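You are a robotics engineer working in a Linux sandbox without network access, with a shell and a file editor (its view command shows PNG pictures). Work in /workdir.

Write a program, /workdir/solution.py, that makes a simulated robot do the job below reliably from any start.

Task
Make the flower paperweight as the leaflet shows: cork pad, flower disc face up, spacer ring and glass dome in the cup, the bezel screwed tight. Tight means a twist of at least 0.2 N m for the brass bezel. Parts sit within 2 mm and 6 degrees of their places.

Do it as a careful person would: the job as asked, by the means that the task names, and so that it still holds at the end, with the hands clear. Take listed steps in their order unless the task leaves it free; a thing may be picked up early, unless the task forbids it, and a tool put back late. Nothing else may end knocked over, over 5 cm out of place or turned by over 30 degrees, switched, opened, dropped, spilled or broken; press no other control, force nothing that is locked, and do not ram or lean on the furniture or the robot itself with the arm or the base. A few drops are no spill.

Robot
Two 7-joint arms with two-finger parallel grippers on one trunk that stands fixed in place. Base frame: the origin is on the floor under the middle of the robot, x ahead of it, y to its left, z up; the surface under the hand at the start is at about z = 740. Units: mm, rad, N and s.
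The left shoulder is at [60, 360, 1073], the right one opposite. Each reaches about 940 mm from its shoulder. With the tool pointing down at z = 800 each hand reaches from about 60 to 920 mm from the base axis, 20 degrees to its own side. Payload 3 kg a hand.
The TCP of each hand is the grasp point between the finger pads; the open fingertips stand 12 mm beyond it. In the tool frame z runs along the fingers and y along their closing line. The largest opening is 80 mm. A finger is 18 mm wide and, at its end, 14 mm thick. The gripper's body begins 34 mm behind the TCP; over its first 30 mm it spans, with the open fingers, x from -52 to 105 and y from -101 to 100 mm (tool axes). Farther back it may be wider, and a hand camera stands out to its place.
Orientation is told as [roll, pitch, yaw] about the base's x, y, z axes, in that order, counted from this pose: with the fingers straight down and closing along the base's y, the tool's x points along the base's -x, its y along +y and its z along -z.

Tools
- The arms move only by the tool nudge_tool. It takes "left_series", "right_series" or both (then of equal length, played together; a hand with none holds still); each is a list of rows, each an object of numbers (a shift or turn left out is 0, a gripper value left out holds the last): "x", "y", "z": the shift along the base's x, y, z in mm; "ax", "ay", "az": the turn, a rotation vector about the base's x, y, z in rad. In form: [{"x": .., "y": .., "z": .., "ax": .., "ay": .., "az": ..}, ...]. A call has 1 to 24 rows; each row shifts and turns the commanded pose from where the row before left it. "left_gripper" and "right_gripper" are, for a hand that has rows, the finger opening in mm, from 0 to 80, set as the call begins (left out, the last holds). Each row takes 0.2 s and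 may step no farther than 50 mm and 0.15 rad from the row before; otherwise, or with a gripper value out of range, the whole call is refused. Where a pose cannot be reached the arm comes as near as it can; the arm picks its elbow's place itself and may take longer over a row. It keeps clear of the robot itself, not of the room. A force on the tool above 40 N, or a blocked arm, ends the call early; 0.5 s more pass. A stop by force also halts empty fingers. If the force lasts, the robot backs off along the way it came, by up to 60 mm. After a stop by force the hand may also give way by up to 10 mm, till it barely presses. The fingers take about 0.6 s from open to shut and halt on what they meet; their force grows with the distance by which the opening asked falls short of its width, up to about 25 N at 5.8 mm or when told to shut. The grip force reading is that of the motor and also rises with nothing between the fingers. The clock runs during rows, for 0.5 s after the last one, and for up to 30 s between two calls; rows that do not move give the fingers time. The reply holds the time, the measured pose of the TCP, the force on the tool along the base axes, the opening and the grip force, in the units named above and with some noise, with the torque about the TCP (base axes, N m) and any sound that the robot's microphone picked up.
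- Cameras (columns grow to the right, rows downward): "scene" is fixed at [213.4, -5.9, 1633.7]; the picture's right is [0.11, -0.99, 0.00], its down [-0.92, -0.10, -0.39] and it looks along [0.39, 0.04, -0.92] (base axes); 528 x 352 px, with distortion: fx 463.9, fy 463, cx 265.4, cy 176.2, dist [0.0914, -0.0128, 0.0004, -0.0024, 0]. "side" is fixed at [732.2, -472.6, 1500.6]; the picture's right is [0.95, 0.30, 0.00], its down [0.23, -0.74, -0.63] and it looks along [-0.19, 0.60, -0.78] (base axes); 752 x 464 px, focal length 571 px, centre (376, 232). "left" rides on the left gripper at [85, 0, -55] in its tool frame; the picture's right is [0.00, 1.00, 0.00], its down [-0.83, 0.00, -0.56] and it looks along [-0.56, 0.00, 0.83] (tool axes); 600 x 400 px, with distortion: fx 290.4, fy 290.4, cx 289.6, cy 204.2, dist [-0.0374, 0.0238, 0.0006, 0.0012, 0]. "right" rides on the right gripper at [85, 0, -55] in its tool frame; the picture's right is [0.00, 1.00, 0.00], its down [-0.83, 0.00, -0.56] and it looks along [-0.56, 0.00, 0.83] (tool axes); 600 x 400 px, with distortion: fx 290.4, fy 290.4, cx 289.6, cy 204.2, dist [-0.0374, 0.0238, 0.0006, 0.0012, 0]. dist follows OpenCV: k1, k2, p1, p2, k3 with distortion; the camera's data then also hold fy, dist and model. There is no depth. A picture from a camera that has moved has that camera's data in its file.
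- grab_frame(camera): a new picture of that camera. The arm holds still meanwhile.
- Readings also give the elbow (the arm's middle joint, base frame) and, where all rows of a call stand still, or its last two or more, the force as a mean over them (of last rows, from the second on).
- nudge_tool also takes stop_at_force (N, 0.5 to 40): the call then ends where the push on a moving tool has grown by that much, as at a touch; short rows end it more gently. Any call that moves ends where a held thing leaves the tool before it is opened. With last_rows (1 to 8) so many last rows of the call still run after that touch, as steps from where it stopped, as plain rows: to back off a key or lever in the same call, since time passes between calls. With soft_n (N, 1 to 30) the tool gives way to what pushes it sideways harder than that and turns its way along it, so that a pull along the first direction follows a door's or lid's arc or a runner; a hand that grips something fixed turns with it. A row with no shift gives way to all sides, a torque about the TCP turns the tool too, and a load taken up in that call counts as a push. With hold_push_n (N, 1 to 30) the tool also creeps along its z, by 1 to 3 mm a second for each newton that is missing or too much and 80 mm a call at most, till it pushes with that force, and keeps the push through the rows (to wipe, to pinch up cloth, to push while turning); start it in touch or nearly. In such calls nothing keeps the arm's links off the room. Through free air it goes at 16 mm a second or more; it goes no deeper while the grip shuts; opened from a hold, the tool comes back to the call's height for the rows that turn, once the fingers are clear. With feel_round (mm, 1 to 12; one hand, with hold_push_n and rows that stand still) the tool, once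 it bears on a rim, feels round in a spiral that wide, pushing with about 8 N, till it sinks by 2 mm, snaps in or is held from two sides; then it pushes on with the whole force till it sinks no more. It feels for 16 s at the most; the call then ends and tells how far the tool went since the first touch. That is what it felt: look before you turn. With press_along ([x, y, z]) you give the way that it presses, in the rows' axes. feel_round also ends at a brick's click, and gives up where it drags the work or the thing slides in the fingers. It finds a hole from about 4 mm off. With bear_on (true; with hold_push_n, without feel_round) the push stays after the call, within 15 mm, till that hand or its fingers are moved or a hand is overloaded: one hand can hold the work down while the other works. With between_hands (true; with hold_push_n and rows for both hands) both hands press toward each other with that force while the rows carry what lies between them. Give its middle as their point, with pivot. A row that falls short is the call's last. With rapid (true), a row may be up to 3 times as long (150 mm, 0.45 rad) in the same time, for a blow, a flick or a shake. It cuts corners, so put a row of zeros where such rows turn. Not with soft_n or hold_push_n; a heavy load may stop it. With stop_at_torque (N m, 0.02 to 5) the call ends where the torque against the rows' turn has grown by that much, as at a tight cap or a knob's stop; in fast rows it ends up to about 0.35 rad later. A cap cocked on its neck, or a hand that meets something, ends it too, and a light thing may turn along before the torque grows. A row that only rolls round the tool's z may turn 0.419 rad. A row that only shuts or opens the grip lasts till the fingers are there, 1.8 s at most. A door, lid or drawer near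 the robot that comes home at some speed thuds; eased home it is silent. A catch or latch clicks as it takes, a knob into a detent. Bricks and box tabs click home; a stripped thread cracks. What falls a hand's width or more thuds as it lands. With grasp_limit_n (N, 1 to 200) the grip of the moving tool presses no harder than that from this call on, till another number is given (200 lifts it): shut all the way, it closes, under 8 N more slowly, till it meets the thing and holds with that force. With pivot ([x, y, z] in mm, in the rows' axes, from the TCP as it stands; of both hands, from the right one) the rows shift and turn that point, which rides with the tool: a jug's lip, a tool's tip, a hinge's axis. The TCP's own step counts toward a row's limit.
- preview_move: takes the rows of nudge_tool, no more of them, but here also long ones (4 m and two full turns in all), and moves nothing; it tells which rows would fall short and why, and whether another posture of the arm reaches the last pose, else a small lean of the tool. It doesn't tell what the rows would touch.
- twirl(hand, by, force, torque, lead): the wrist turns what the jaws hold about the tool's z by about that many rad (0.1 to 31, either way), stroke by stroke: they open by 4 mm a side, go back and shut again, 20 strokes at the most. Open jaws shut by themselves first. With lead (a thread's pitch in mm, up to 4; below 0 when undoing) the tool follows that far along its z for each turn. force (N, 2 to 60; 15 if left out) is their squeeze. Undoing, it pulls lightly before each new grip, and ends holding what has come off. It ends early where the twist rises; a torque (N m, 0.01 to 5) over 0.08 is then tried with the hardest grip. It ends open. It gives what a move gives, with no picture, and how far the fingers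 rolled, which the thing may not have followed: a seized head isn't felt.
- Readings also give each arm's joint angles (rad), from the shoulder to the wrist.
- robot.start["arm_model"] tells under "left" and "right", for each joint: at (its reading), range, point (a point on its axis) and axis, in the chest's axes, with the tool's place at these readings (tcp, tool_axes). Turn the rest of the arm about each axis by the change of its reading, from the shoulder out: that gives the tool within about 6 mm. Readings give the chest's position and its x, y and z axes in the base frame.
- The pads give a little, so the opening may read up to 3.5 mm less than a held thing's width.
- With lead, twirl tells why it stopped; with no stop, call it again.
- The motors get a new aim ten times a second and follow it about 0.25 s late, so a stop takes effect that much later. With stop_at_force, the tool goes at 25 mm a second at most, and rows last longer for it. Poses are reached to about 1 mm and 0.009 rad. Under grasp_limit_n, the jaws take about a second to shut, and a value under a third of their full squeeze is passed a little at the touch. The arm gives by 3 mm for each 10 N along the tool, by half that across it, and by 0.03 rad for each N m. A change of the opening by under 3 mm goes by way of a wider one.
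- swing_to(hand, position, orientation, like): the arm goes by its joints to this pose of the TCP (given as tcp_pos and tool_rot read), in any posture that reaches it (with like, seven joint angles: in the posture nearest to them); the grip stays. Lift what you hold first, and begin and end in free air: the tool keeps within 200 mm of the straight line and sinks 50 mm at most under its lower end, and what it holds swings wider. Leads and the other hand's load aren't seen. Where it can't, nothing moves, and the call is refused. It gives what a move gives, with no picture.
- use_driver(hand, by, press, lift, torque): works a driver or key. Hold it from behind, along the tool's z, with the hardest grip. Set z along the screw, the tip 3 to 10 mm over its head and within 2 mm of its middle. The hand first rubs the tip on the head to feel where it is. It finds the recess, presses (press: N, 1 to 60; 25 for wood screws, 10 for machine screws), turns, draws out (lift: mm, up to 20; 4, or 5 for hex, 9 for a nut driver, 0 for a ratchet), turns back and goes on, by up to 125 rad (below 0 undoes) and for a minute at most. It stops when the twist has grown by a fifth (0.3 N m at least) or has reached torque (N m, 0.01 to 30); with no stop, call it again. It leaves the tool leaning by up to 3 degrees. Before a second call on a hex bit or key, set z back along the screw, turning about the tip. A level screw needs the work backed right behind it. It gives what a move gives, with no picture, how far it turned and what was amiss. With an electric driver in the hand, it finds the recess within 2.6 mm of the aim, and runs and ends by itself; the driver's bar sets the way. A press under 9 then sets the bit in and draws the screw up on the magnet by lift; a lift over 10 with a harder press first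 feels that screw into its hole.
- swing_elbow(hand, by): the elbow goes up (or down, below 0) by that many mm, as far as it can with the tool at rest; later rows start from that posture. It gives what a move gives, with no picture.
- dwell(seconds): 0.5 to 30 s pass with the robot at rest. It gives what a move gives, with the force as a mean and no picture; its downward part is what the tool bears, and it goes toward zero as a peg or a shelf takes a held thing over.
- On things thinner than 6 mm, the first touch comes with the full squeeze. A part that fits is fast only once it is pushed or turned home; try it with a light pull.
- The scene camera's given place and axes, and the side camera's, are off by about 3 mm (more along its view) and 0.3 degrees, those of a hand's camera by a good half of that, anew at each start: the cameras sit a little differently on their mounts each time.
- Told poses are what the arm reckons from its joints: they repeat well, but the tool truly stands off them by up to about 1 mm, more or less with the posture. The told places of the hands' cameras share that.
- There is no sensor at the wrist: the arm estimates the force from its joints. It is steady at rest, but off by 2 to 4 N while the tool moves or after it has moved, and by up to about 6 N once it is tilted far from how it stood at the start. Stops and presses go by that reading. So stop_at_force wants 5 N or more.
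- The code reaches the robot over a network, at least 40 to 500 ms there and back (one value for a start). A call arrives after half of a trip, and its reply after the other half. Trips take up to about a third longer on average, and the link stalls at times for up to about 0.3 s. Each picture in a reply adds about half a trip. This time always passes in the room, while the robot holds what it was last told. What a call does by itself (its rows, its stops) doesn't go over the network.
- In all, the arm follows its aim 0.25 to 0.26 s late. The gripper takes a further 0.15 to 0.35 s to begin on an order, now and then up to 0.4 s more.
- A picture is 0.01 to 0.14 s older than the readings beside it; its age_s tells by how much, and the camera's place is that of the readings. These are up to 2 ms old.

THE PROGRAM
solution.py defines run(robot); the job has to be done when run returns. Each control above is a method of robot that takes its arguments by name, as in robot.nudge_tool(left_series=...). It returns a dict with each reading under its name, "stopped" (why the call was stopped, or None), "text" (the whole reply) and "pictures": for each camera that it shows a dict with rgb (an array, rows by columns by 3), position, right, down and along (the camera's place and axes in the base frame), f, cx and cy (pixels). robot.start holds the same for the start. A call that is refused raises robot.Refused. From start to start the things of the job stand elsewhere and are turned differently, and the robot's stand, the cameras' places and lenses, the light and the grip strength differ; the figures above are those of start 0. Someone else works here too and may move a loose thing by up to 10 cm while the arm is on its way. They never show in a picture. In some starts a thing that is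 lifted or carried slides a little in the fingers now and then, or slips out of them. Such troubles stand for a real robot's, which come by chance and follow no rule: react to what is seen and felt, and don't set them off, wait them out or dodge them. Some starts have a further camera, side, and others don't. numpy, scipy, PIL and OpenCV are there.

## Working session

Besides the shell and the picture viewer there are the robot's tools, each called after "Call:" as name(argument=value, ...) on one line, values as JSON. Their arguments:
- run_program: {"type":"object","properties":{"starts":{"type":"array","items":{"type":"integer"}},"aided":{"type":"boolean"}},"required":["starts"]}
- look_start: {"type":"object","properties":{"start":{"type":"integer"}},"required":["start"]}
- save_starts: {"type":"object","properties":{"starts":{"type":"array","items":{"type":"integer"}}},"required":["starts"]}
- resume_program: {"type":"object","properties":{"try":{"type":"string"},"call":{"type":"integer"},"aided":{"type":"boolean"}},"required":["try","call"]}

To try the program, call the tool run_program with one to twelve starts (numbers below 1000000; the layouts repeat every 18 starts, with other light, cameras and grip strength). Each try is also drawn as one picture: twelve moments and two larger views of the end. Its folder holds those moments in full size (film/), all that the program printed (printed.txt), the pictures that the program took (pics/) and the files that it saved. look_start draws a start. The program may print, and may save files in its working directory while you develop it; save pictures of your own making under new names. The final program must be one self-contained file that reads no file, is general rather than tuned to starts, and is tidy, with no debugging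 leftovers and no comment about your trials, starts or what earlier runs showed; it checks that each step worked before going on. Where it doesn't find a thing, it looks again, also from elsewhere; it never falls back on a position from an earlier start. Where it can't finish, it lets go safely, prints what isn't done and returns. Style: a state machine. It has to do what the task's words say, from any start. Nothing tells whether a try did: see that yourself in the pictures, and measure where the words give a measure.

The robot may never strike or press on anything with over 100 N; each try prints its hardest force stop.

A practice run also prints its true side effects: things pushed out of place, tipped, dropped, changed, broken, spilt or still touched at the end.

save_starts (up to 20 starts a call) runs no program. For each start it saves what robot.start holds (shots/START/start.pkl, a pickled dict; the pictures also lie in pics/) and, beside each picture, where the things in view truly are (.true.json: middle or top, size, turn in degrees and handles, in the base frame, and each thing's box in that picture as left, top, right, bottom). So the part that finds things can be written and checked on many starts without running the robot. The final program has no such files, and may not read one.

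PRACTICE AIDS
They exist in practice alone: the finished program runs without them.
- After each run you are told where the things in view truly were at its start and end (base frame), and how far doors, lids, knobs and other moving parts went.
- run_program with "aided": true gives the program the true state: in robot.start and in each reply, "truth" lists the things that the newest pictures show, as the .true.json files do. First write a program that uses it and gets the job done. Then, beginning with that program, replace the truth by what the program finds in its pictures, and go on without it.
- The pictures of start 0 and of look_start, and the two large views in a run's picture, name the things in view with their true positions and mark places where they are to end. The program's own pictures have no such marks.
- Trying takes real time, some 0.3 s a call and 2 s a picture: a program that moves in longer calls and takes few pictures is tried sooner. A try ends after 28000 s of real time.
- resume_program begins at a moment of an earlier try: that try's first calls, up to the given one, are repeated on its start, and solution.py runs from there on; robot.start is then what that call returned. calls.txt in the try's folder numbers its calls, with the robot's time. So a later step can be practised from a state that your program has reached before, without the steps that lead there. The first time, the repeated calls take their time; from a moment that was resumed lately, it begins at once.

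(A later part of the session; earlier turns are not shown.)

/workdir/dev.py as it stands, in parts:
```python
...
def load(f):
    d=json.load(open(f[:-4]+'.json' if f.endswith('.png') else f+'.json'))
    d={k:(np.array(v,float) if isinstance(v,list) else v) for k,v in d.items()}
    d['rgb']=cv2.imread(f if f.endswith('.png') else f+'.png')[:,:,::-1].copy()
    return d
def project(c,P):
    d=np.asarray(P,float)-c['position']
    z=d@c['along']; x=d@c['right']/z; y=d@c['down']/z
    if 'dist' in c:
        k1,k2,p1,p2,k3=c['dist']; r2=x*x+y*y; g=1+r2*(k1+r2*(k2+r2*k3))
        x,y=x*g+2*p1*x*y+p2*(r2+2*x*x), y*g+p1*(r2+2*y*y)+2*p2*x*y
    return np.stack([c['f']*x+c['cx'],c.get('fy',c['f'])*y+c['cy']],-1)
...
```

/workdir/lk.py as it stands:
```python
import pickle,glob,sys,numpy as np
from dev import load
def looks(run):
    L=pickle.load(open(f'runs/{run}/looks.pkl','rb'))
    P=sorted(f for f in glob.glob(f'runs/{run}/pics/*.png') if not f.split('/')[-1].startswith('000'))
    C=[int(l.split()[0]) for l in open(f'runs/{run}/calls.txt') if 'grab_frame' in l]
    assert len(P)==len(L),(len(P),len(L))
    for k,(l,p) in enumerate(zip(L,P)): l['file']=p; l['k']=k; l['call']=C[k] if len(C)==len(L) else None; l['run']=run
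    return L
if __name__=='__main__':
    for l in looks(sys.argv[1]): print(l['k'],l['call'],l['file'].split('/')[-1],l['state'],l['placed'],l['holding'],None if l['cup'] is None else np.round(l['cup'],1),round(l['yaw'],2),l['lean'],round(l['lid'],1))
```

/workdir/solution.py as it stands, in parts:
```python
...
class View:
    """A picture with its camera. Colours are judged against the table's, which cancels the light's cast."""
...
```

View /tmp/a.png

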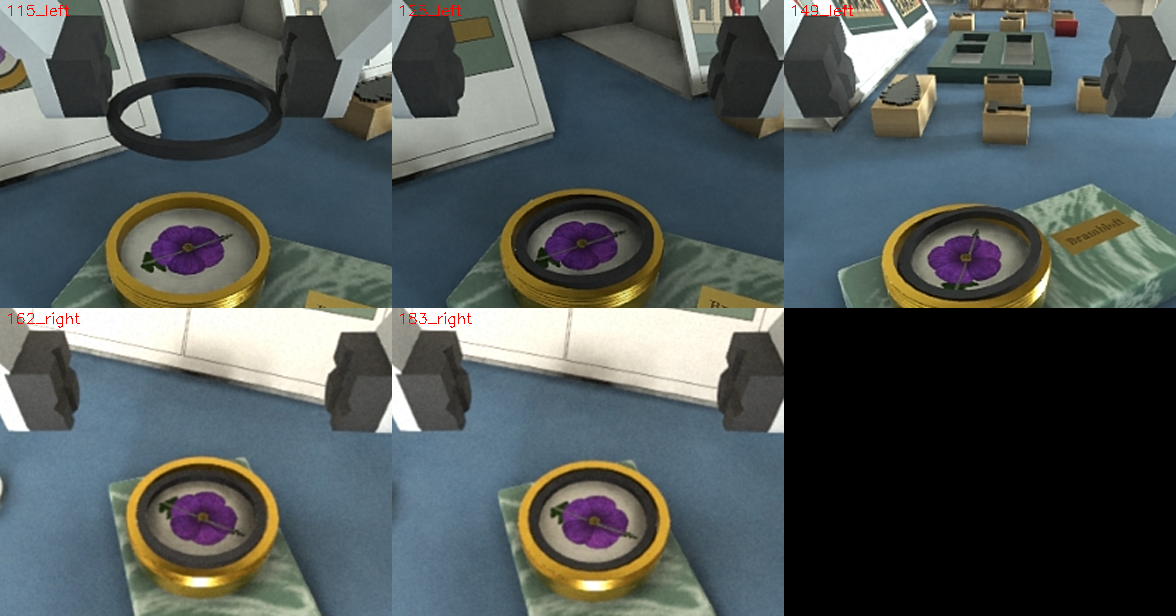

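Call:
run_program(starts=[20,21,22,23,25,26,27,30,31,33])

```text
start 20: the program ran to its end; ended at 699 s after 352 calls; force stops 0; side effects: none; picture: runs/024_start20/film.png
truly, at the start (base frame, mm): marble base middle [592.0, 38.0, 757.0], turned 11.0 degrees; cork pad middle [600.0, 159.0, 754.0], turned -85.0 degrees; flower disc middle [525.0, 152.0, 753.0], turned -85.0 degrees; spacer ring middle [675.0, 166.0, 753.0], turned -85.0 degrees; glass dome middle [684.0, -122.0, 755.0], turned -74.0 degrees; brass bezel middle [582.0, -97.0, 746.0], turned 55.0 degrees; letter t block middle [630.0, -370.0, 752.0], turned -93.0 degrees; letter n block middle [560.0, -435.0, 752.0], turned -92.0 degrees; letter h block middle [635.0, -435.0, 752.0], turned -86.0 degrees; fern block middle [706.0, -405.0, 752.0], turned -88.0 degrees; disc rest middle [600.0, 159.0, 746.0], turned -85.0 degrees; leaflet middle [844.0, -40.0, 873.0], turned -90.0 degrees; type chase middle [650.0, -580.0, 747.0], turned -90.0 degrees; leaflet middle [847.0, -580.0, 873.0], turned -90.0 degrees
truly, at the end (base frame, mm): marble base middle [592.0, 38.0, 757.0], turned 11.0 degrees; cork pad middle [569.0, 33.0, 765.0], turned 146.0 degrees; flower disc middle [569.0, 33.0, 769.0], turned 11.0 degrees; spacer ring middle [569.0, 34.0, 774.0], turned -84.0 degrees; glass dome middle [684.0, -122.0, 755.0], turned -74.0 degrees; brass bezel middle [582.0, -97.0, 746.0], turned 55.0 degrees; letter n block middle [560.0, -435.0, 752.0], turned -92.0 degrees; letter h block middle [635.0, -435.0, 752.0], turned -86.0 degrees; letter t block middle [630.0, -370.0, 752.0], turned -93.0 degrees; type chase middle [650.0, -580.0, 747.0], turned -90.0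 degrees; fern block middle [706.0, -405.0, 752.0], turned -88.0 degrees; disc rest middle [600.0, 159.0, 746.0], turned -85.0 degrees; leaflet middle [847.0, -580.0, 873.0], turned -90.0 degrees
! drop cork pad at 41 from the cup
Stopped in PLACE: dropped
! drop flower disc at 16 from the cup
Stopped in PLACE: dropped
! drop spacer ring at 13 from the cup
Stopped in PLACE: dropped
Not finished, as the step CHECK keeps failing: the spacer ring is not in place, the glass dome is not in place, the brass bezel is not in place, the bezel is not tight.
! time 698.5

start 21: the program ran to its end; ended at 635 s after 308 calls; force stops 0; side effects: none; picture: runs/024_start21/film.png
truly, at the start (base frame, mm): marble base middle [673.0, 39.0, 757.0], turned -141.0 degrees; cork pad middle [710.0, 194.0, 754.0], turned -92.0 degrees; flower disc middle [635.0, 197.0, 753.0], turned -92.0 degrees; spacer ring middle [785.0, 192.0, 753.0], turned -92.0 degrees; glass dome middle [665.0, -194.0, 755.0], turned -140.0 degrees; brass bezel middle [643.0, -101.0, 746.0], turned 55.0 degrees; disc rest middle [710.0, 194.0, 746.0], turned -92.0 degrees; letter n block middle [660.0, -335.0, 752.0], turned -92.0 degrees; letter t block middle [730.0, -270.0, 752.0], turned -93.0 degrees; letter h block middle [735.0, -335.0, 752.0], turned -86.0 degrees; fern block middle [806.0, -305.0, 752.0], turned -88.0 degrees
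truly, at the end (base frame, mm): marble base middle [673.0, 39.0, 757.0], turned -141.0 degrees; cork pad middle [691.0, 55.0, 765.0], turned -91.0 degrees; flower disc middle [691.0, 55.0, 769.0], turned -138.0 degrees; spacer ring middle [713.0, 97.0, 754.0], turned -76.0 degrees; glass dome middle [665.0, -194.0, 755.0], turned -140.0 degrees; brass bezel middle [643.0, -101.0, 746.0], turned 55.0 degrees; letter n block middle [660.0, -335.0, 752.0], turned -92.0 degrees; type chase middle [750.0, -480.0, 747.0], turned -90.0 degrees; letter h block middle [735.0, -335.0, 752.0], turned -86.0 degrees; letter t block middle [730.0, -270.0, 752.0], turned -93.0 degrees; disc rest middle [710.0, 194.0, 746.0], turned -92.0 degrees
! drop cork pad at 11 from the cup
Stopped in PLACE: dropped
! drop flower disc at 51 from the cup
Stopped in PLACE: dropped
! drop spacer ring at 50 from the cup
Stopped in PLACE: dropped
Not finished, as the step SURVEY keeps failing: the spacer ring is not in place, the glass dome is not in place, the brass bezel is not in place, the bezel is not tight.
! time 634.9

start 22: the program ran to its end; ended at 186 s after 86 calls; force stops 0; side effects: none; picture: runs/024_start22/film.png
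truly, at the start (base frame, mm): marble base middle [788.0, -12.0, 757.0], turned -33.0 degrees; cork pad middle [757.0, 136.0, 754.0], turned -89.0 degrees; flower disc middle [682.0, 134.0, 753.0], turned -89.0 degrees; spacer ring middle [832.0, 137.0, 753.0], turned -89.0 degrees; glass dome middle [801.0, -251.0, 755.0], turned 62.0 degrees; brass bezel middle [687.0, -216.0, 746.0], turned 35.0 degrees; letter n block middle [710.0, -385.0, 752.0], turned -92.0 degrees; letter t block middle [780.0, -320.0, 752.0], turned -93.0 degrees; letter h block middle [785.0, -385.0, 752.0], turned -86.0 degrees; disc rest middle [757.0, 136.0, 746.0], turned -89.0 degrees; fern block middle [856.0, -355.0, 752.0], turned -88.0 degrees; type chase middle [800.0, -530.0, 747.0], turned -90.0 degrees
truly, at the end (base frame, mm): marble base middle [788.0, -12.0, 757.0], turned -33.0 degrees; cork pad middle [761.0, 49.0, 757.0], turned -104.0 degrees; flower disc middle [682.0, 134.0, 753.0], turned -89.0 degrees; spacer ring middle [832.0, 137.0, 753.0], turned -89.0 degrees; glass dome middle [801.0, -251.0, 755.0], turned 62.0 degrees; brass bezel middle [687.0, -216.0, 746.0], turned 35.0 degrees; letter n block middle [710.0, -385.0, 752.0], turned -92.0 degrees; letter h block middle [785.0, -385.0, 752.0], turned -86.0 degrees; letter t block middle [780.0, -320.0, 752.0], turned -93.0 degrees; type chase middle [800.0, -530.0, 747.0], turned -90.0 degrees
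! drop cork pad at 50 from the cup
Stopped in PLACE: dropped
Not finished, as no hand can get at the cork pad: the cork pad is not in place, the flower disc is not in place, the spacer ring is not in place, the glass dome is not in
! time 185.4

start 23: the program ran to its end; ended at 291 s after 134 calls; force stops 0; side effects: none; picture: runs/024_start23/film.png
truly, at the start (base frame, mm): marble base middle [602.0, 0.0, 757.0], turned 174.0 degrees; cork pad middle [624.0, 156.0, 754.0], turned -120.0 degrees; flower disc middle [559.0, 193.0, 753.0], turned -120.0 degrees; spacer ring middle [690.0, 118.0, 753.0], turned -120.0 degrees; glass dome middle [699.0, -99.0, 755.0], turned 175.0 degrees; brass bezel middle [599.0, -238.0, 746.0], turned 139.0 degrees; disc rest middle [624.0, 156.0, 746.0], turned -120.0 degrees; letter t block middle [630.0, -320.0, 752.0], turned -93.0 degrees; letter n block middle [560.0, -385.0, 752.0], turned -92.0 degrees; letter h block middle [635.0, -385.0, 752.0], turned -86.0 degrees; fern block middle [706.0, -355.0, 752.0], turned -88.0 degrees; leaflet middle [844.0, 10.0, 873.0], turned -90.0 degrees
truly, at the end (base frame, mm): marble base middle [602.0, 0.0, 757.0], turned 174.0 degrees; cork pad middle [626.0, -2.0, 765.0], turned -105.0 degrees; flower disc middle [609.0, 40.0, 754.0], turned 159.0 degrees; spacer ring middle [690.0, 118.0, 753.0], turned -120.0 degrees; glass dome middle [699.0, -99.0, 755.0], turned 175.0 degrees; brass bezel middle [599.0, -238.0, 746.0], turned 139.0 degrees; letter n block middle [560.0, -385.0, 752.0], turned -92.0 degrees; letter h block middle [635.0, -385.0, 752.0], turned -86.0 degrees; type chase middle [650.0, -530.0, 747.0], turned -90.0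 degrees; letter t block middle [630.0, -320.0, 752.0], turned -93.0 degrees; fern block middle [706.0, -355.0, 752.0], turned -88.0 degrees; disc rest middle [624.0, 156.0, 746.0], turned -120.0 degrees; daisy block middle [706.0, -695.0, 752.0], turned -88.0 degrees; leaflet middle [847.0, -530.0, 873.0], turned -90.0 degrees
! drop cork pad at 65 from the cup
Stopped in PLACE: dropped
! drop flower disc at 43 from the cup
Stopped in PLACE: dropped
Not finished, as no hand can get at the flower disc: the flower disc is not in place, the spacer ring is not in place, the glass dome is not in place, the brass bezel is 
! time 291.2

start 25: the program ran to its end; ended at 570 s after 313 calls; force stops 0; side effects: none; picture: runs/024_start25/film.png
truly, at the start (base frame, mm): marble base middle [607.0, 10.0, 757.0], turned 32.0 degrees; cork pad middle [642.0, 161.0, 754.0], turned -89.0 degrees; flower disc middle [567.0, 160.0, 753.0], turned -89.0 degrees; spacer ring middle [717.0, 162.0, 753.0], turned -89.0 degrees; glass dome middle [723.0, -98.0, 755.0], turned 12.0 degrees; brass bezel middle [694.0, -225.0, 746.0], turned 153.0 degrees; disc rest middle [642.0, 161.0, 746.0], turned -89.0 degrees; letter t block middle [680.0, -320.0, 752.0], turned -93.0 degrees; letter n block middle [610.0, -385.0, 752.0], turned -92.0 degrees; letter h block middle [685.0, -385.0, 752.0], turned -86.0 degrees; fern block middle [756.0, -355.0, 752.0], turned -88.0 degrees; leaflet middle [894.0, 10.0, 873.0], turned -90.0 degrees
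truly, at the end (base frame, mm): marble base middle [607.0, 10.0, 757.0], turned 32.0 degrees; cork pad middle [586.0, -4.0, 765.0], turned -85.0 degrees; flower disc middle [587.0, -3.0, 769.0], turned 32.0 degrees; spacer ring middle [586.0, -2.0, 772.0], turned -80.0 degrees; glass dome middle [587.0, -2.0, 788.0], turned 7.0 degrees; brass bezel middle [586.0, -3.0, 778.0], turned 14.0 degrees; letter n block middle [610.0, -385.0, 752.0], turned -92.0 degrees; letter h block middle [685.0, -385.0, 752.0], turned -86.0 degrees; letter t block middle [680.0, -320.0, 752.0], turned -93.0 degrees; type chase middle [700.0, -530.0, 747.0], turned -90.0 degrees; fern block middle [756.0, -355.0, 752.0], turned -88.0 degrees; disc rest middle [643.0, 163.0, 746.0], turned -89.0 degrees
! drop cork pad at 67 from the cup
Stopped in PLACE: dropped
Stopped in PLACE: stopped in row 10 (right hand): the held thing left the tool; the commanded pose is now the measured one
Stopped in PICK: the flower disc is not in the fingers
Stopped in PLACE: stopped in row 6 (left hand): the held thing left the tool; the commanded pose is now the measured one
! drop glass dome at 15 from the cup
Stopped in PLACE: dropped
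Stopped in PLACE: the right hand fell short
! drop brass bezel at 68 from the cup
Stopped in PLACE: dropped
The paperweight is assembled; its bezel is down on its seat and withstands a twist of 0.28 N m.
! time 569.5

start 26: the program ran to its end; ended at 241 s after 137 calls; force stops 0; side effects: none; picture: runs/024_start26/film.png
truly, at the start (base frame, mm): marble base middle [696.0, 112.0, 757.0], turned -129.0 degrees; cork pad middle [716.0, 252.0, 754.0], turned -76.0 degrees; flower disc middle [643.0, 234.0, 753.0], turned -76.0 degrees; spacer ring middle [788.0, 271.0, 753.0], turned -76.0 degrees; glass dome middle [763.0, -44.0, 755.0], turned 77.0 degrees; brass bezel middle [642.0, -18.0, 746.0], turned -141.0 degrees; letter n block middle [660.0, -285.0, 752.0], turned -92.0 degrees; letter t block middle [730.0, -220.0, 752.0], turned -93.0 degrees; letter h block middle [735.0, -285.0, 752.0], turned -86.0 degrees; disc rest middle [716.0, 252.0, 746.0], turned -76.0 degrees; fern block middle [806.0, -255.0, 752.0], turned -88.0 degrees
truly, at the end (base frame, mm): marble base middle [696.0, 112.0, 757.0], turned -129.0 degrees; cork pad middle [711.0, 131.0, 765.0], turned -75.0 degrees; flower disc middle [711.0, 130.0, 769.0], turned -130.0 degrees; spacer ring middle [740.0, 165.0, 755.0], turned -70.0 degrees; glass dome middle [763.0, -44.0, 755.0], turned 77.0 degrees; brass bezel middle [642.0, -18.0, 746.0], turned -141.0 degrees; letter n block middle [660.0, -285.0, 752.0], turned -92.0 degrees; type chase middle [750.0, -430.0, 747.0], turned -90.0 degrees; letter h block middle [735.0, -285.0, 752.0], turned -86.0 degrees; disc rest middle [716.0, 252.0, 746.0], turned -76.0 degrees; letter t block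 middle [730.0, -220.0, 752.0], turned -93.0 degrees
! drop cork pad at 4 from the cup
Stopped in PLACE: dropped
Stopped in PLACE: the cork pad is not in the fingers
! drop flower disc at 65 from the cup
Stopped in PLACE: dropped
! drop spacer ring at 24 from the cup
Stopped in PLACE: dropped
Not finished, as no hand can get at the spacer ring: the spacer ring is not in place, the glass dome is not in place, the brass bezel is not in place, the bezel is not ti
! time 241.3

start 27: the program ran to its end; ended at 267 s after 134 calls; force stops 0; side effects: none; picture: runs/024_start27/film.png
truly, at the start (base frame, mm): marble base middle [633.0, 8.0, 757.0], turned -133.0 degrees; cork pad middle [647.0, 174.0, 754.0], turned -88.0 degrees; flower disc middle [572.0, 171.0, 753.0], turned -88.0 degrees; spacer ring middle [722.0, 176.0, 753.0], turned -88.0 degrees; glass dome middle [748.0, -139.0, 755.0], turned -77.0 degrees; brass bezel middle [579.0, -184.0, 746.0], turned -72.0 degrees; disc rest middle [647.0, 174.0, 746.0], turned -88.0 degrees; letter t block middle [680.0, -320.0, 752.0], turned -93.0 degrees; letter n block middle [610.0, -385.0, 752.0], turned -92.0 degrees; letter h block middle [685.0, -385.0, 752.0], turned -86.0 degrees; leaflet middle [894.0, 10.0, 873.0], turned -90.0 degrees; fern block middle [756.0, -355.0, 752.0], turned -88.0 degrees
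truly, at the end (base frame, mm): marble base middle [633.0, 8.0, 757.0], turned -133.0 degrees; cork pad middle [650.0, 26.0, 765.0], turned -88.0 degrees; flower disc middle [611.0, 70.0, 741.0], turned -136.0 degrees; spacer ring middle [722.0, 176.0, 753.0], turned -88.0 degrees; glass dome middle [748.0, -139.0, 755.0], turned -77.0 degrees; brass bezel middle [579.0, -184.0, 746.0], turned -72.0 degrees; letter n block middle [610.0, -385.0, 752.0], turned -92.0 degrees; letter h block middle [685.0, -385.0, 752.0], turned -86.0 degrees; letter t block middle [680.0, -320.0, 752.0], turned -93.0 degrees; type chase middle [700.0, -530.0, 747.0], turned -90.0 degrees; fern block middle [756.0, -355.0, 752.0], turned -88.0 degrees; disc rest middle [647.0, 174.0, 746.0], turned -88.0 degrees
! drop cork pad at 61 from the cup
Stopped in PLACE: dropped
! drop flower disc at 30 from the cup
Stopped in PLACE: dropped
Not finished, as the base, the leaflet or the next part can't be found: the flower disc is not in place, the spacer ring is not in place, the glass dome is not in place, 
! time 267.0

start 30: the program ran to its end; ended at 654 s after 344 calls; force stops 0; side effects: none; picture: runs/024_start30/film.png
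truly, at the start (base frame, mm): marble base middle [579.0, -271.0, 757.0], turned -7.0 degrees; cork pad middle [621.0, 63.0, 754.0], turned -69.0 degrees; flower disc middle [550.0, 37.0, 753.0], turned -69.0 degrees; spacer ring middle [691.0, 89.0, 753.0], turned -69.0 degrees; glass dome middle [607.0, -68.0, 755.0], turned 48.0 degrees; brass bezel middle [513.0, -143.0, 746.0], turned -126.0 degrees; letter t block middle [630.0, -370.0, 752.0], turned -93.0 degrees; letter n block middle [560.0, -435.0, 752.0], turned -92.0 degrees; letter h block middle [635.0, -435.0, 752.0], turned -86.0 degrees; disc rest middle [621.0, 63.0, 746.0], turned -69.0 degrees; fern block middle [706.0, -405.0, 752.0], turned -88.0 degrees; leaflet middle [844.0, -40.0, 873.0], turned -90.0 degrees; type chase middle [650.0, -580.0, 747.0], turned -90.0 degrees; leaflet middle [847.0, -580.0, 873.0], turned -90.0 degrees
truly, at the end (base frame, mm): marble base middle [578.0, -275.0, 757.0], turned -6.0 degrees; cork pad middle [553.0, -272.0, 765.0], turned -69.0 degrees; flower disc middle [554.0, -273.0, 769.0], turned -6.0 degrees; spacer ring middle [555.0, -272.0, 772.0], turned -71.0 degrees; glass dome middle [551.0, -222.0, 759.0], turned -92.0 degrees; brass bezel middle [513.0, -143.0, 746.0], turned -126.0 degrees; letter n block middle [560.0, -435.0, 752.0], turned -92.0 degrees; letter h block middle [635.0, -435.0, 752.0], turned -86.0 degrees; letter t block middle [630.0, -370.0, 752.0], turned -93.0 degrees; type chase middle [650.0, -580.0, 747.0], turned -90.0 degrees; fern block middle [706.0, -405.0, 752.0], turned -88.0 degrees; leaflet middle [847.0, -580.0, 873.0], turned -90.0 degrees
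! drop cork pad at 66 from the cup
Stopped in PLACE: dropped
! drop flower disc at 21 from the cup
Stopped in PLACE: dropped
! drop spacer ring at 4 from the cup
Stopped in PLACE: dropped
! drop glass dome at 0 from the cup
Stopped in PLACE: dropped
Not finished, as no hand can get at the glass dome: the glass dome is not in place, the brass bezel is not in place, the bezel is not tight.
! time 653.8

start 31: the program ran to its end; ended at 269 s after 130 calls; force stops 0; side effects: none; picture: runs/024_start31/film.png
truly, at the start (base frame, mm): marble base middle [573.0, -43.0, 757.0], turned 143.0 degrees; cork pad middle [596.0, 140.0, 754.0], turned -62.0 degrees; flower disc middle [530.0, 104.0, 753.0], turned -62.0 degrees; spacer ring middle [662.0, 176.0, 753.0], turned -62.0 degrees; glass dome middle [503.0, -194.0, 755.0], turned -147.0 degrees; brass bezel middle [699.0, -215.0, 746.0], turned -96.0 degrees; disc rest middle [596.0, 140.0, 746.0], turned -62.0 degrees; letter n block middle [560.0, -385.0, 752.0], turned -92.0 degrees; leaflet middle [844.0, 10.0, 873.0], turned -90.0 degrees; letter t block middle [630.0, -320.0, 752.0], turned -93.0 degrees; letter h block middle [635.0, -385.0, 752.0], turned -86.0 degrees; fern block middle [706.0, -355.0, 752.0], turned -88.0 degrees
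truly, at the end (base frame, mm): marble base middle [573.0, -43.0, 757.0], turned 143.0 degrees; cork pad middle [592.0, -58.0, 765.0], turned -61.0 degrees; flower disc middle [592.0, -7.0, 754.0], turned 145.0 degrees; spacer ring middle [662.0, 176.0, 753.0], turned -62.0 degrees; glass dome middle [503.0, -194.0, 755.0], turned -147.0 degrees; brass bezel middle [699.0, -215.0, 746.0], turned -96.0 degrees; letter n block middle [560.0, -385.0, 752.0], turned -92.0 degrees; letter h block middle [635.0, -385.0, 752.0], turned -86.0 degrees; type chase middle [650.0, -530.0, 747.0], turned -90.0 degrees; letter t block middle [630.0, -320.0, 752.0], turned -93.0 degrees; fern block middle [706.0, -355.0, 752.0], turned -88.0 degrees; disc rest middle [596.0, 140.0, 746.0], turned -62.0 degrees; daisy block middle [706.0, -695.0, 752.0], turned -88.0 degrees; leaflet middle [847.0, -530.0, 873.0], turned -90.0 degrees
! drop cork pad at 62 from the cup
Stopped in PLACE: dropped
! drop flower disc at 40 from the cup
Stopped in PLACE: dropped
Not finished, as no hand can get at the flower disc: the flower disc is not in place, the spacer ring is not in place, the glass dome is not in place, the brass bezel is 
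! time 269.0

start 33: the program ran to its end; ended at 316 s after 162 calls; force stops 0; side effects: none; picture: runs/024_start33/film.png
truly, at the start (base frame, mm): marble base middle [676.0, -198.0, 757.0], turned -67.0 degrees; cork pad middle [650.0, 190.0, 754.0], turned -98.0 degrees; flower disc middle [575.0, 200.0, 753.0], turned -98.0 degrees; spacer ring middle [724.0, 179.0, 753.0], turned -98.0 degrees; glass dome middle [691.0, -64.0, 755.0], turned -122.0 degrees; brass bezel middle [567.0, 80.0, 746.0], turned 137.0 degrees; letter t block middle [680.0, -320.0, 752.0], turned -93.0 degrees; letter n block middle [610.0, -385.0, 752.0], turned -92.0 degrees; letter h block middle [685.0, -385.0, 752.0], turned -86.0 degrees; disc rest middle [650.0, 190.0, 746.0], turned -98.0 degrees; fern block middle [756.0, -355.0, 752.0], turned -88.0 degrees; type chase middle [700.0, -530.0, 747.0], turned -90.0 degrees; leaflet middle [897.0, -530.0, 873.0], turned -90.0 degrees; leaflet middle [894.0, 10.0, 873.0], turned -90.0 degrees
truly, at the end (base frame, mm): marble base middle [676.0, -198.0, 757.0], turned -67.0 degrees; cork pad middle [666.0, -176.0, 765.0], turned -128.0 degrees; flower disc middle [644.0, -112.0, 741.0], turned 106.0 degrees; spacer ring middle [724.0, 179.0, 753.0], turned -98.0 degrees; glass dome middle [691.0, -64.0, 755.0], turned -122.0 degrees; brass bezel middle [567.0, 80.0, 746.0], turned 137.0 degrees; letter n block middle [610.0, -385.0, 752.0], turned -92.0 degrees; letter h block middle [685.0, -385.0, 752.0], turned -86.0 degrees; letter t block middle [680.0, -320.0, 752.0], turned -93.0 degrees; type chase middle [700.0, -530.0, 747.0], turned -90.0 degrees; fern block middle [756.0, -355.0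, 752.0], turned -88.0 degrees; disc rest middle [650.0, 190.0, 746.0], turned -98.0 degrees
! drop cork pad at 53 from the cup
Stopped in PLACE: dropped
! drop flower disc at 32 from the cup
Stopped in PLACE: dropped
Not finished, as the base, the leaflet or the next part can't be found: the flower disc is not in place, the spacer ring is not in place, the glass dome is not in place, 
! time 315.6
```

```bash
cd /workdir; ls runs/024_start21 runs/024_start21/film | head -40; for s in 20 21 22 23 26 27 30 31 33; do echo == $s; tail -22 runs/024_start$s/log.txt | cut -c1-130 | grep -v "look "; done
```

```text
runs/024_start21:
calls.txt
film
film.png
log.txt
looks.pkl
pics
printed.txt
solution.py

runs/024_start21/film:
00_0s.png
01_28s.png
02_52s.png
03_93s.png
04_118s.png
05_152s.png
06_191s.png
07_241s.png
08_303s.png
09_423s.png
10_526s.png
11_635s.png
== 20
   settle 4 [ 0.23  0.01 -0.09] [ 0.005  0.003 -0.003]
   settle 4 [-0.18 -0.62  0.11] [ 0.004 -0.004 -0.002]
CHECK spacer ring left
   see cup 0.95 [570.4  33.5 776.2] 0.0
   see spacer ring 0.57 [570.1  31.5 771.4] 0.0
   above seat -inf
   see spacer ring 0.76 [570.2  32.9 773.6] 0.0
SWEEP_IN spacer ring left
   settle 1 [-0.45  0.72  0.13] [0.003 0.001 0.   ]
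   settle 3 [-0.29 -0.29  0.13] [ 0.001 -0.003  0.   ]
CHECK spacer ring left
   see cup 0.97 [570.2  33.6 776.4] 0.0
   see spacer ring 0.45 [569.8  31.6 771.6] 0.0
   above seat -inf
   see spacer ring 0.8 [570.1  33.  773.7] 0.0
SWEEP_IN spacer ring left
   settle 4 [-0.03 -0.02 -0.15] [0.006 0.003 0.001]
   settle 2 [-0.01  0.21  0.25] [ 0.001 -0.003  0.001]
Not finished, as the step CHECK keeps failing: the spacer ring is not in place, the glass dome is not in place, the brass bezel is
! time 698.5
== 21
PICK spacer ring right
   see spacer ring 0.38 [ 815.1 -311.8  773.5] 35.0
   see spacer ring 0.44 [ 801.4 -320.8  784.7] 39.2
SURVEY spacer ring right
   cup [689.  53. 775.] 0.065 leaflet 856.0
   spacer ring [ 817. -320.  775.] 0.052
   glass dome [ 666. -195.  740.] 0.334
   brass bezel [ 642. -102.  740.] 0.661
CHOOSE spacer ring right
PICK spacer ring right
   see spacer ring 0.47 [ 827.1 -321.1  775.5] 34.4
   see spacer ring 0.59 [ 801.9 -311.   795.7] 35.7
Not finished, as the step SURVEY keeps failing: the spacer ring is not in place, the glass dome is not in place, the brass bezel i
! time 634.9
== 22
   spacer ring [831. 137. 752.] 0.249
   glass dome [ 800. -251.  740.] 0.226
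   brass bezel [ 687. -215.  740.] 0.634
   cup [768.   0. 775.] 0.09 leaflet 904.0
   cork pad [630. 279. 740.] 0.035
   flower disc [683. 134. 752.] 0.815
   spacer ring [832. 137. 752.] 0.247
   glass dome [ 800. -251.  740.] 0.23
   brass bezel [ 687. -215.  740.] 0.72
   cup [768.   0. 775.] 0.09 leaflet 904.0
   cork pad [768.  47. 740.] 0.031
   flower disc [683. 134. 752.] 0.781
   spacer ring [832. 137. 752.] 0.245
   glass dome [ 800. -251.  740.] 0.218
   brass bezel [ 687. -215.  740.] 0.757
CHOOSE cork pad left
Not finished, as no hand can get at the cork pad: the cork pad is not in place, the flower disc is not in place, the spacer ring i
! time 185.4
== 23
   see flower disc 0.56 [582.4 -89.5 825.2] 33.9
   felt [587.65 -88.6  740.3 ] [1.1 1.6 3.5]
CHOOSE flower disc left
PICK flower disc left
   see flower disc 0.18 [589.6 -98.9 750.3] 6.9
   see flower disc 0.03 [575.2 -79.9 751. ] 36.3
SURVEY flower disc left
   cup [626.  -3. 775.] 0.096 leaflet 752.0
   flower disc [615.  35. 740.] 0.079
   spacer ring [690. 118. 752.] 0.29
   glass dome [699. -99. 740.] 0.231
   brass bezel [ 599. -237.  740.] 0.604
CHOOSE flower disc left
Not finished, as no hand can get at the flower disc: the flower disc is not in place, the spacer ring is not in place, the glass d
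! time 291.2
== 26
PLACE spacer ring left
! drop spacer ring at 24 from the cup
Stopped in PLACE: dropped
RECOVER spacer ring left
CHECK spacer ring left
   see cup 0.99 [712.1 132.9 775.2] 0.0
   see spacer ring 0.44 [714.9 133.5 770.4] 0.0
   above seat -inf
   see spacer ring 0.52 [712.4 132.6 773.2] 0.0
SURVEY spacer ring left
   cup [711. 133. 775.] 0.078 leaflet 854.0
   spacer ring [ 824. -262.  752.] 0.055
   glass dome [762. -42. 740.] 0.256
   brass bezel [641. -15. 740.] 0.909
CHOOSE spacer ring left
Not finished, as no hand can get at the spacer ring: the spacer ring is not in place, the glass dome is not in place, the brass be
! time 241.3
== 27
   cup [649.  25. 775.] 0.092 leaflet 800.0
   flower disc [681. 175. 760.] 0.0
   spacer ring [720. 175. 752.] 0.223
   glass dome [ 747. -140.  740.] 0.287
   brass bezel [ 578. -185.  740.] 0.528
   cup [649.  25. 775.] 0.106 leaflet 800.0
   flower disc [738. 186. 760.] 0.0
   spacer ring [720. 175. 752.] 0.226
   glass dome [ 747. -140.  740.] 0.282
   brass bezel [ 578. -186.  740.] 0.866
   cup [649.  25. 775.] 0.082 leaflet 802.0
   flower disc [739. 186. 760.] 0.0
   spacer ring [720. 175. 752.] 0.217
   glass dome [ 747. -140.  740.] 0.276
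   brass bezel [ 578. -186.  740.] 0.894
Not finished, as the base, the leaflet or the next part can't be found: the flower disc is not in place, the spacer ring is not in
! time 267.0
== 30
PICK glass dome right
   see glass dome 0.53 [ 492.9 -157.5  775.4] 0.0
   see glass dome 0.37 [ 498.4 -155.1  766.7] 0.0
SURVEY glass dome right
   again [ 1.2  3.3 -1.3] [-0.     0.003  0.002]
   cup [ 552. -272.  775.] 0.125 leaflet 750.0
   glass dome [ 504. -148.  775.] 0.043
   brass bezel [ 512. -143.  740.] 0.289
   cup [ 553. -272.  775.] 0.228 leaflet 750.0
   glass dome [ 515. -140.  740.] 0.059
   brass bezel [ 512. -143.  740.] 0.678
CHOOSE glass dome right
Not finished, as no hand can get at the glass dome: the glass dome is not in place, the brass bezel is not in place, the bezel is 
! time 653.8
== 31
   see flower disc 0.74 [691.1 -12.9 799.4] 44.2
   felt [681.55 -10.15 740.6 ] [-1.9  1.7  0.8]
CHOOSE flower disc left
PICK flower disc left
   see flower disc 0.15 [673.4 -14.5 741.1] 0.0
   see flower disc 0.2 [670.6  -6.6 750.3] 43.2
SURVEY flower disc left
   cup [594. -58. 775.] 0.128 leaflet 754.0
   flower disc [593.  -9. 752.] 0.059
   spacer ring [664. 175. 752.] 0.24
   glass dome [ 504. -193.  740.] 0.377
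   brass bezel [ 699. -215.  740.] 0.891
CHOOSE flower disc left
Not finished, as no hand can get at the flower disc: the flower disc is not in place, the spacer ring is not in place, the glass d
! time 269.0
== 33
   cup [ 667. -178.  775.] 0.189 leaflet 800.0
   flower disc [680. 178. 775.] 0.0
   spacer ring [722. 179. 752.] 0.242
   glass dome [691. -65. 740.] 0.263
   brass bezel [566.  79. 740.] 0.763
   cup [ 667. -178.  775.] 0.132 leaflet 800.0
   flower disc [557.  94. 775.] 0.0
   spacer ring [722. 179. 752.] 0.243
   glass dome [691. -65. 740.] 0.26
   brass bezel [566.  79. 740.] 0.789
   cup [ 667. -177.  775.] 0.094 leaflet 800.0
   flower disc [556.  91. 775.] 0.0
   spacer ring [722. 179. 752.] 0.231
   glass dome [691. -65. 740.] 0.241
   brass bezel [566.  79. 740.] 0.784
Not finished, as the base, the leaflet or the next part can't be found: the flower disc is not in place, the spacer ring is not in
! time 315.6
```

```bash
cd /workdir && cat > t12.py <<'E'
import sys,re,cv2,numpy as np
from lk import looks
from dev import load
import solution as S
ends={20:(569,34,774),21:(713,97,754),22:(761,49,757),23:(609,40,754),26:(740,165,755),27:(611,70,741),30:(551,-222,759),31:(592,-7,754),33:(644,-112,741)}
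ims=[]
for s,p in ends.items():
    L=looks(f'024_start{s}')
    got=[]
    for l in L[::-1][:14]:
        v=load(l['file']) if False else None
        import json
        pic=json.load(open(l['file'][:-4]+'.json')); pic['rgb']=cv2.imread(l['file'])[:,:,::-1]
        v=S.View(pic); c=v.project(np.array(p,float))
        if 40<c[0]<560 and 100<c[1]<370 and (l['state']=='SURVEY' or s==20) and all(np.linalg.norm(v.pos-q)>30 for q in got):
            got.append(v.pos); sc=np.linalg.norm(v.pos-p)/290*3.0
            M=np.array([[sc,0,190-sc*c[0]],[0,sc,150-sc*c[1]]])
            im=cv2.warpAffine(cv2.imread(l['file']),M,(380,300),flags=cv2.INTER_CUBIC)[::-1,::-1].copy()
            cv2.putText(im,f"{s} {l['k']}",(5,15),0,.5,(0,0,255),1); ims.append(im)
            if len(got)==2: break
while len(ims)%4: ims.append(ims[0]*0)
cv2.imwrite('/tmp/a.png',np.vstack([np.hstack(ims[k:k+4]) for k in range(0,len(ims),4)]))
E
cat dev.py | head -30; python t12.py
```

```text
import numpy as np,cv2,json
def load(f):
    d=json.load(open(f[:-4]+'.json' if f.endswith('.png') else f+'.json'))
    d={k:(np.array(v,float) if isinstance(v,list) else v) for k,v in d.items()}
    d['rgb']=cv2.imread(f if f.endswith('.png') else f+'.png')[:,:,::-1].copy()
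    return d
def project(c,P):
    d=np.asarray(P,float)-c['position']
    z=d@c['along']; x=d@c['right']/z; y=d@c['down']/z
    if 'dist' in c:
        k1,k2,p1,p2,k3=c['dist']; r2=x*x+y*y; g=1+r2*(k1+r2*(k2+r2*k3))
        x,y=x*g+2*p1*x*y+p2*(r2+2*x*x), y*g+p1*(r2+2*y*y)+2*p2*x*y
    return np.stack([c['f']*x+c['cx'],c.get('fy',c['f'])*y+c['cy']],-1)
def ortho(c,ctr,z,half,res):
    n=int(2*half/res); a=(np.arange(n)-n/2+.5)*res
    X,Y=np.meshgrid(ctr[0]-a,ctr[1]-a,indexing='ij')
    uv=project(c,np.stack([X,Y,np.full_like(X,z)],-1)).astype(np.float32)
    return cv2.remap(c['rgb'],uv[...,0],uv[...,1],cv2.INTER_CUBIC)
def grid(im,res,step=5):
    im=im.copy(); n=im.shape[0]
    for k in range(-20,21):
        p=int(n/2+k*step/res)
        if 0<=p<n:
            cv2.line(im,(p,n//2-5),(p,n//2+5),(255,0,0),1);cv2.line(im,(n//2-5,p),(n//2+5,p),(255,0,0),1)
    return im
def save(f,im): cv2.imwrite(f,np.ascontiguousarray(im[:,:,::-1]))
```

View /tmp/a.png

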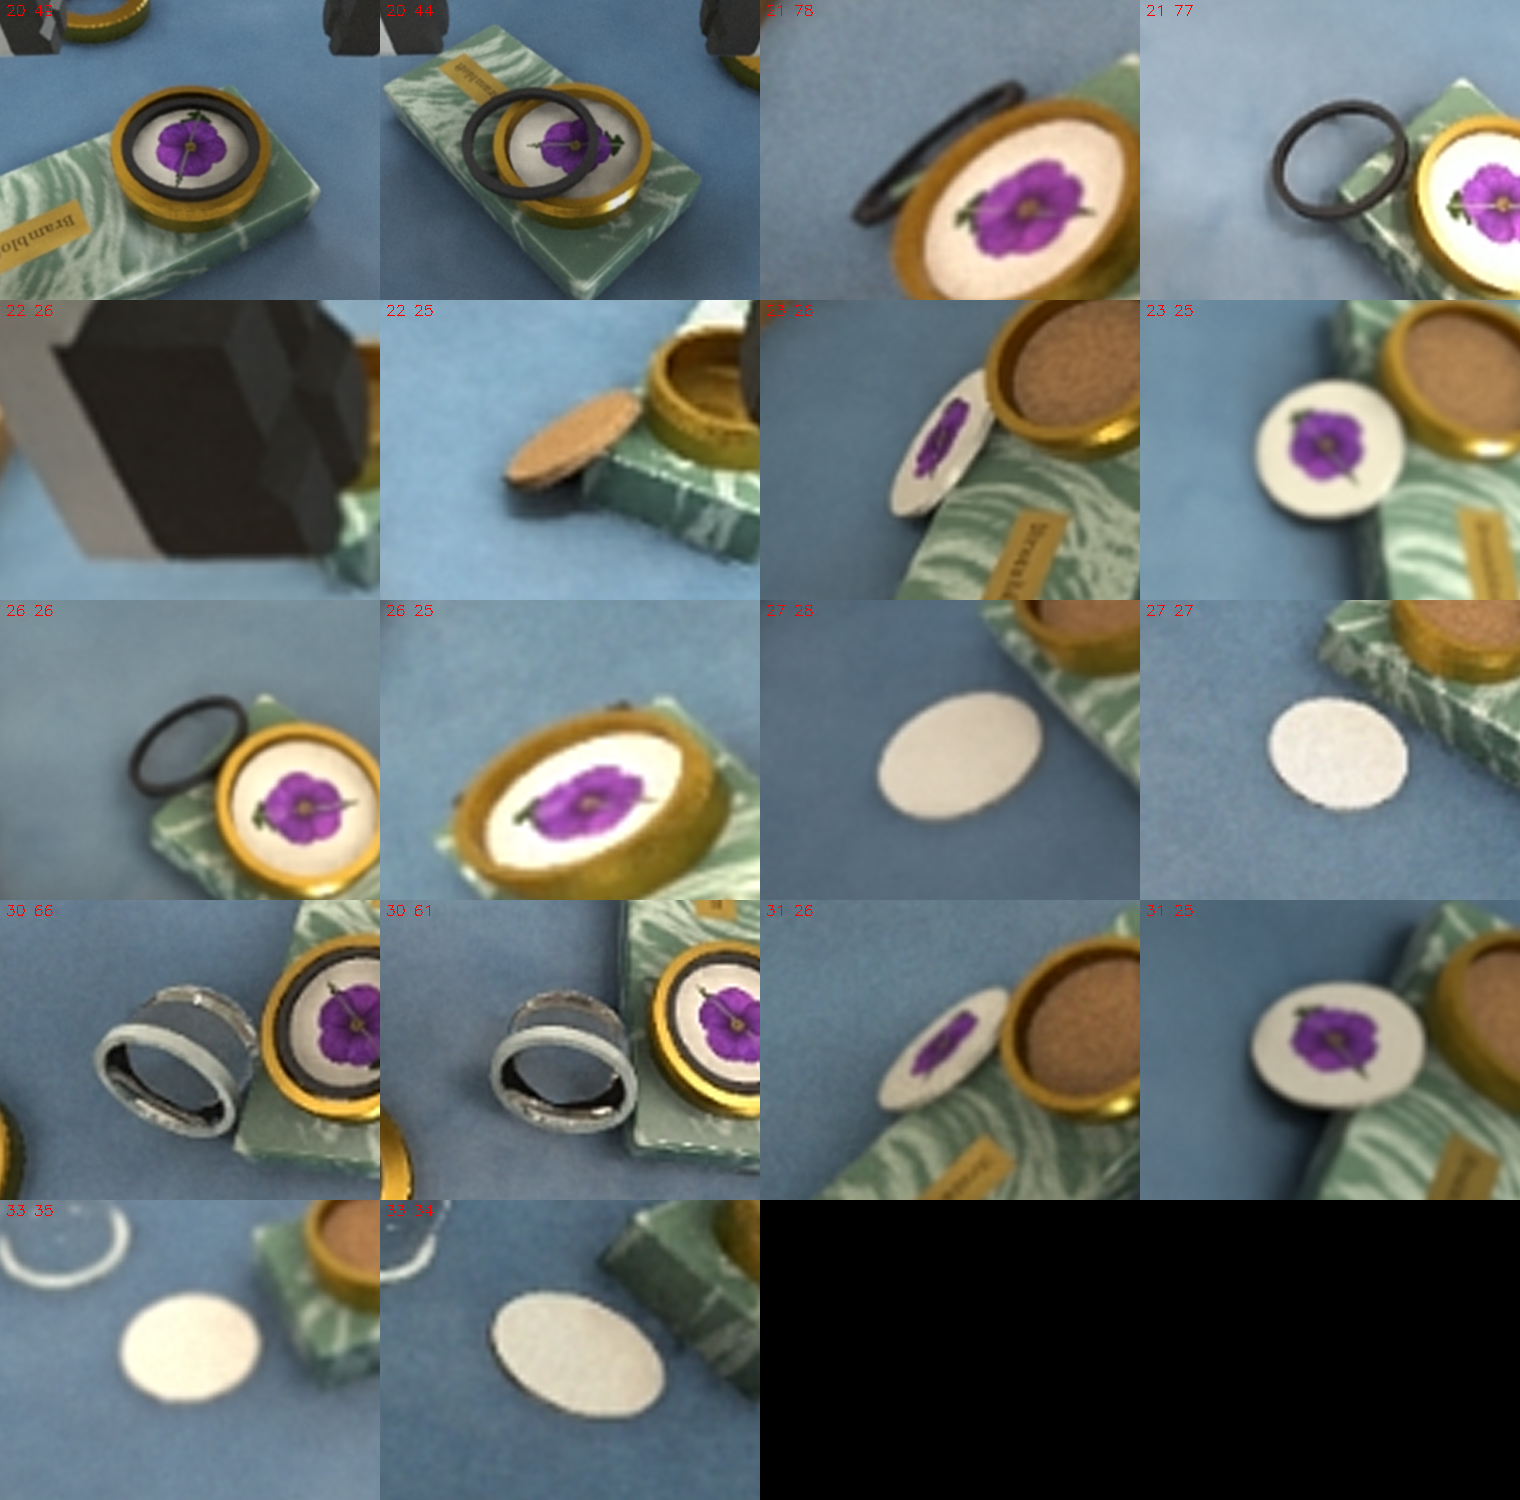

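```bash
cd /workdir && for f in runs/01[4-9]_*/log.txt runs/022_*/log.txt runs/024_start25/log.txt; do if grep -q "left the tool\|not in the fingers" $f; then echo "== $f"; grep -A9 "left the tool\|not in the fingers" $f | grep -v "look \|see cup\|  cup " | cut -c1-90 | grep "Stopped\|  cork\|  flower\|CHECK" | head -8; fi; done; ls -d runs/01[4-9]_* runs/022* | wc -l; grep -n "left the tool" runs/024_start25/calls.txt | head -3; sed -n 20,40p runs/024_start25/calls.txt | cut -c1-200
```

```text
== runs/019_start23/log.txt
Stopped in PLACE: stopped in row 8 (left hand): the held thing left the tool; the commande
   flower disc [574. 151. 740.] 0.283
Stopped in PICK: the flower disc is not in the fingers
   flower disc [505. 113. 740.] 0.614
== runs/019_start25/log.txt
Stopped in PLACE: stopped in row 10 (left hand): the held thing left the tool; the command
   flower disc [570. 116. 740.] 0.775
== runs/022_start36/log.txt
Stopped in PLACE: stopped in row 6 (right hand): the held thing left the tool; the command
   flower disc [586.  84. 740.] 0.657
== runs/022_start37/log.txt
Stopped in PLACE: stopped in row 2 (left hand): the held thing left the tool; the commande
   cork pad [659.  57. 752.] 0.303
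== runs/022_start42/log.txt
Stopped in PICK: the glass dome is not in the fingers
== runs/022_start52/log.txt
Stopped in PLACE: stopped in row 6 (left hand): the held thing left the tool; the commande
CHECK cork pad left
== runs/024_start25/log.txt
Stopped in PLACE: stopped in row 10 (right hand): the held thing left the tool; the comman
   flower disc [570. 135. 752.] 0.208
Stopped in PICK: the flower disc is not in the fingers
   flower disc [579. 109. 740.] 0.812
Stopped in PLACE: stopped in row 6 (left hand): the held thing left the tool; the commande
39
20 36.0 s grab_frame
21 39.0 s nudge_tool
22 39.1 s grab_frame
23 40.9 s nudge_tool
24 43.1 s nudge_tool
25 45.1 s nudge_tool
26 46.5 s nudge_tool
27 49.4 s nudge_tool
28 49.5 s grab_frame
29 50.7 s nudge_tool
30 54.3 s nudge_tool
31 56.4 s nudge_tool
32 58.2 s nudge_tool
33 60.2 s nudge_tool
34 61.4 s nudge_tool
35 63.0 s nudge_tool
36 64.0 s nudge_tool
37 65.7 s nudge_tool
38 67.3 s nudge_tool
39 68.5 s nudge_tool
40 70.8 s nudge_tool
```

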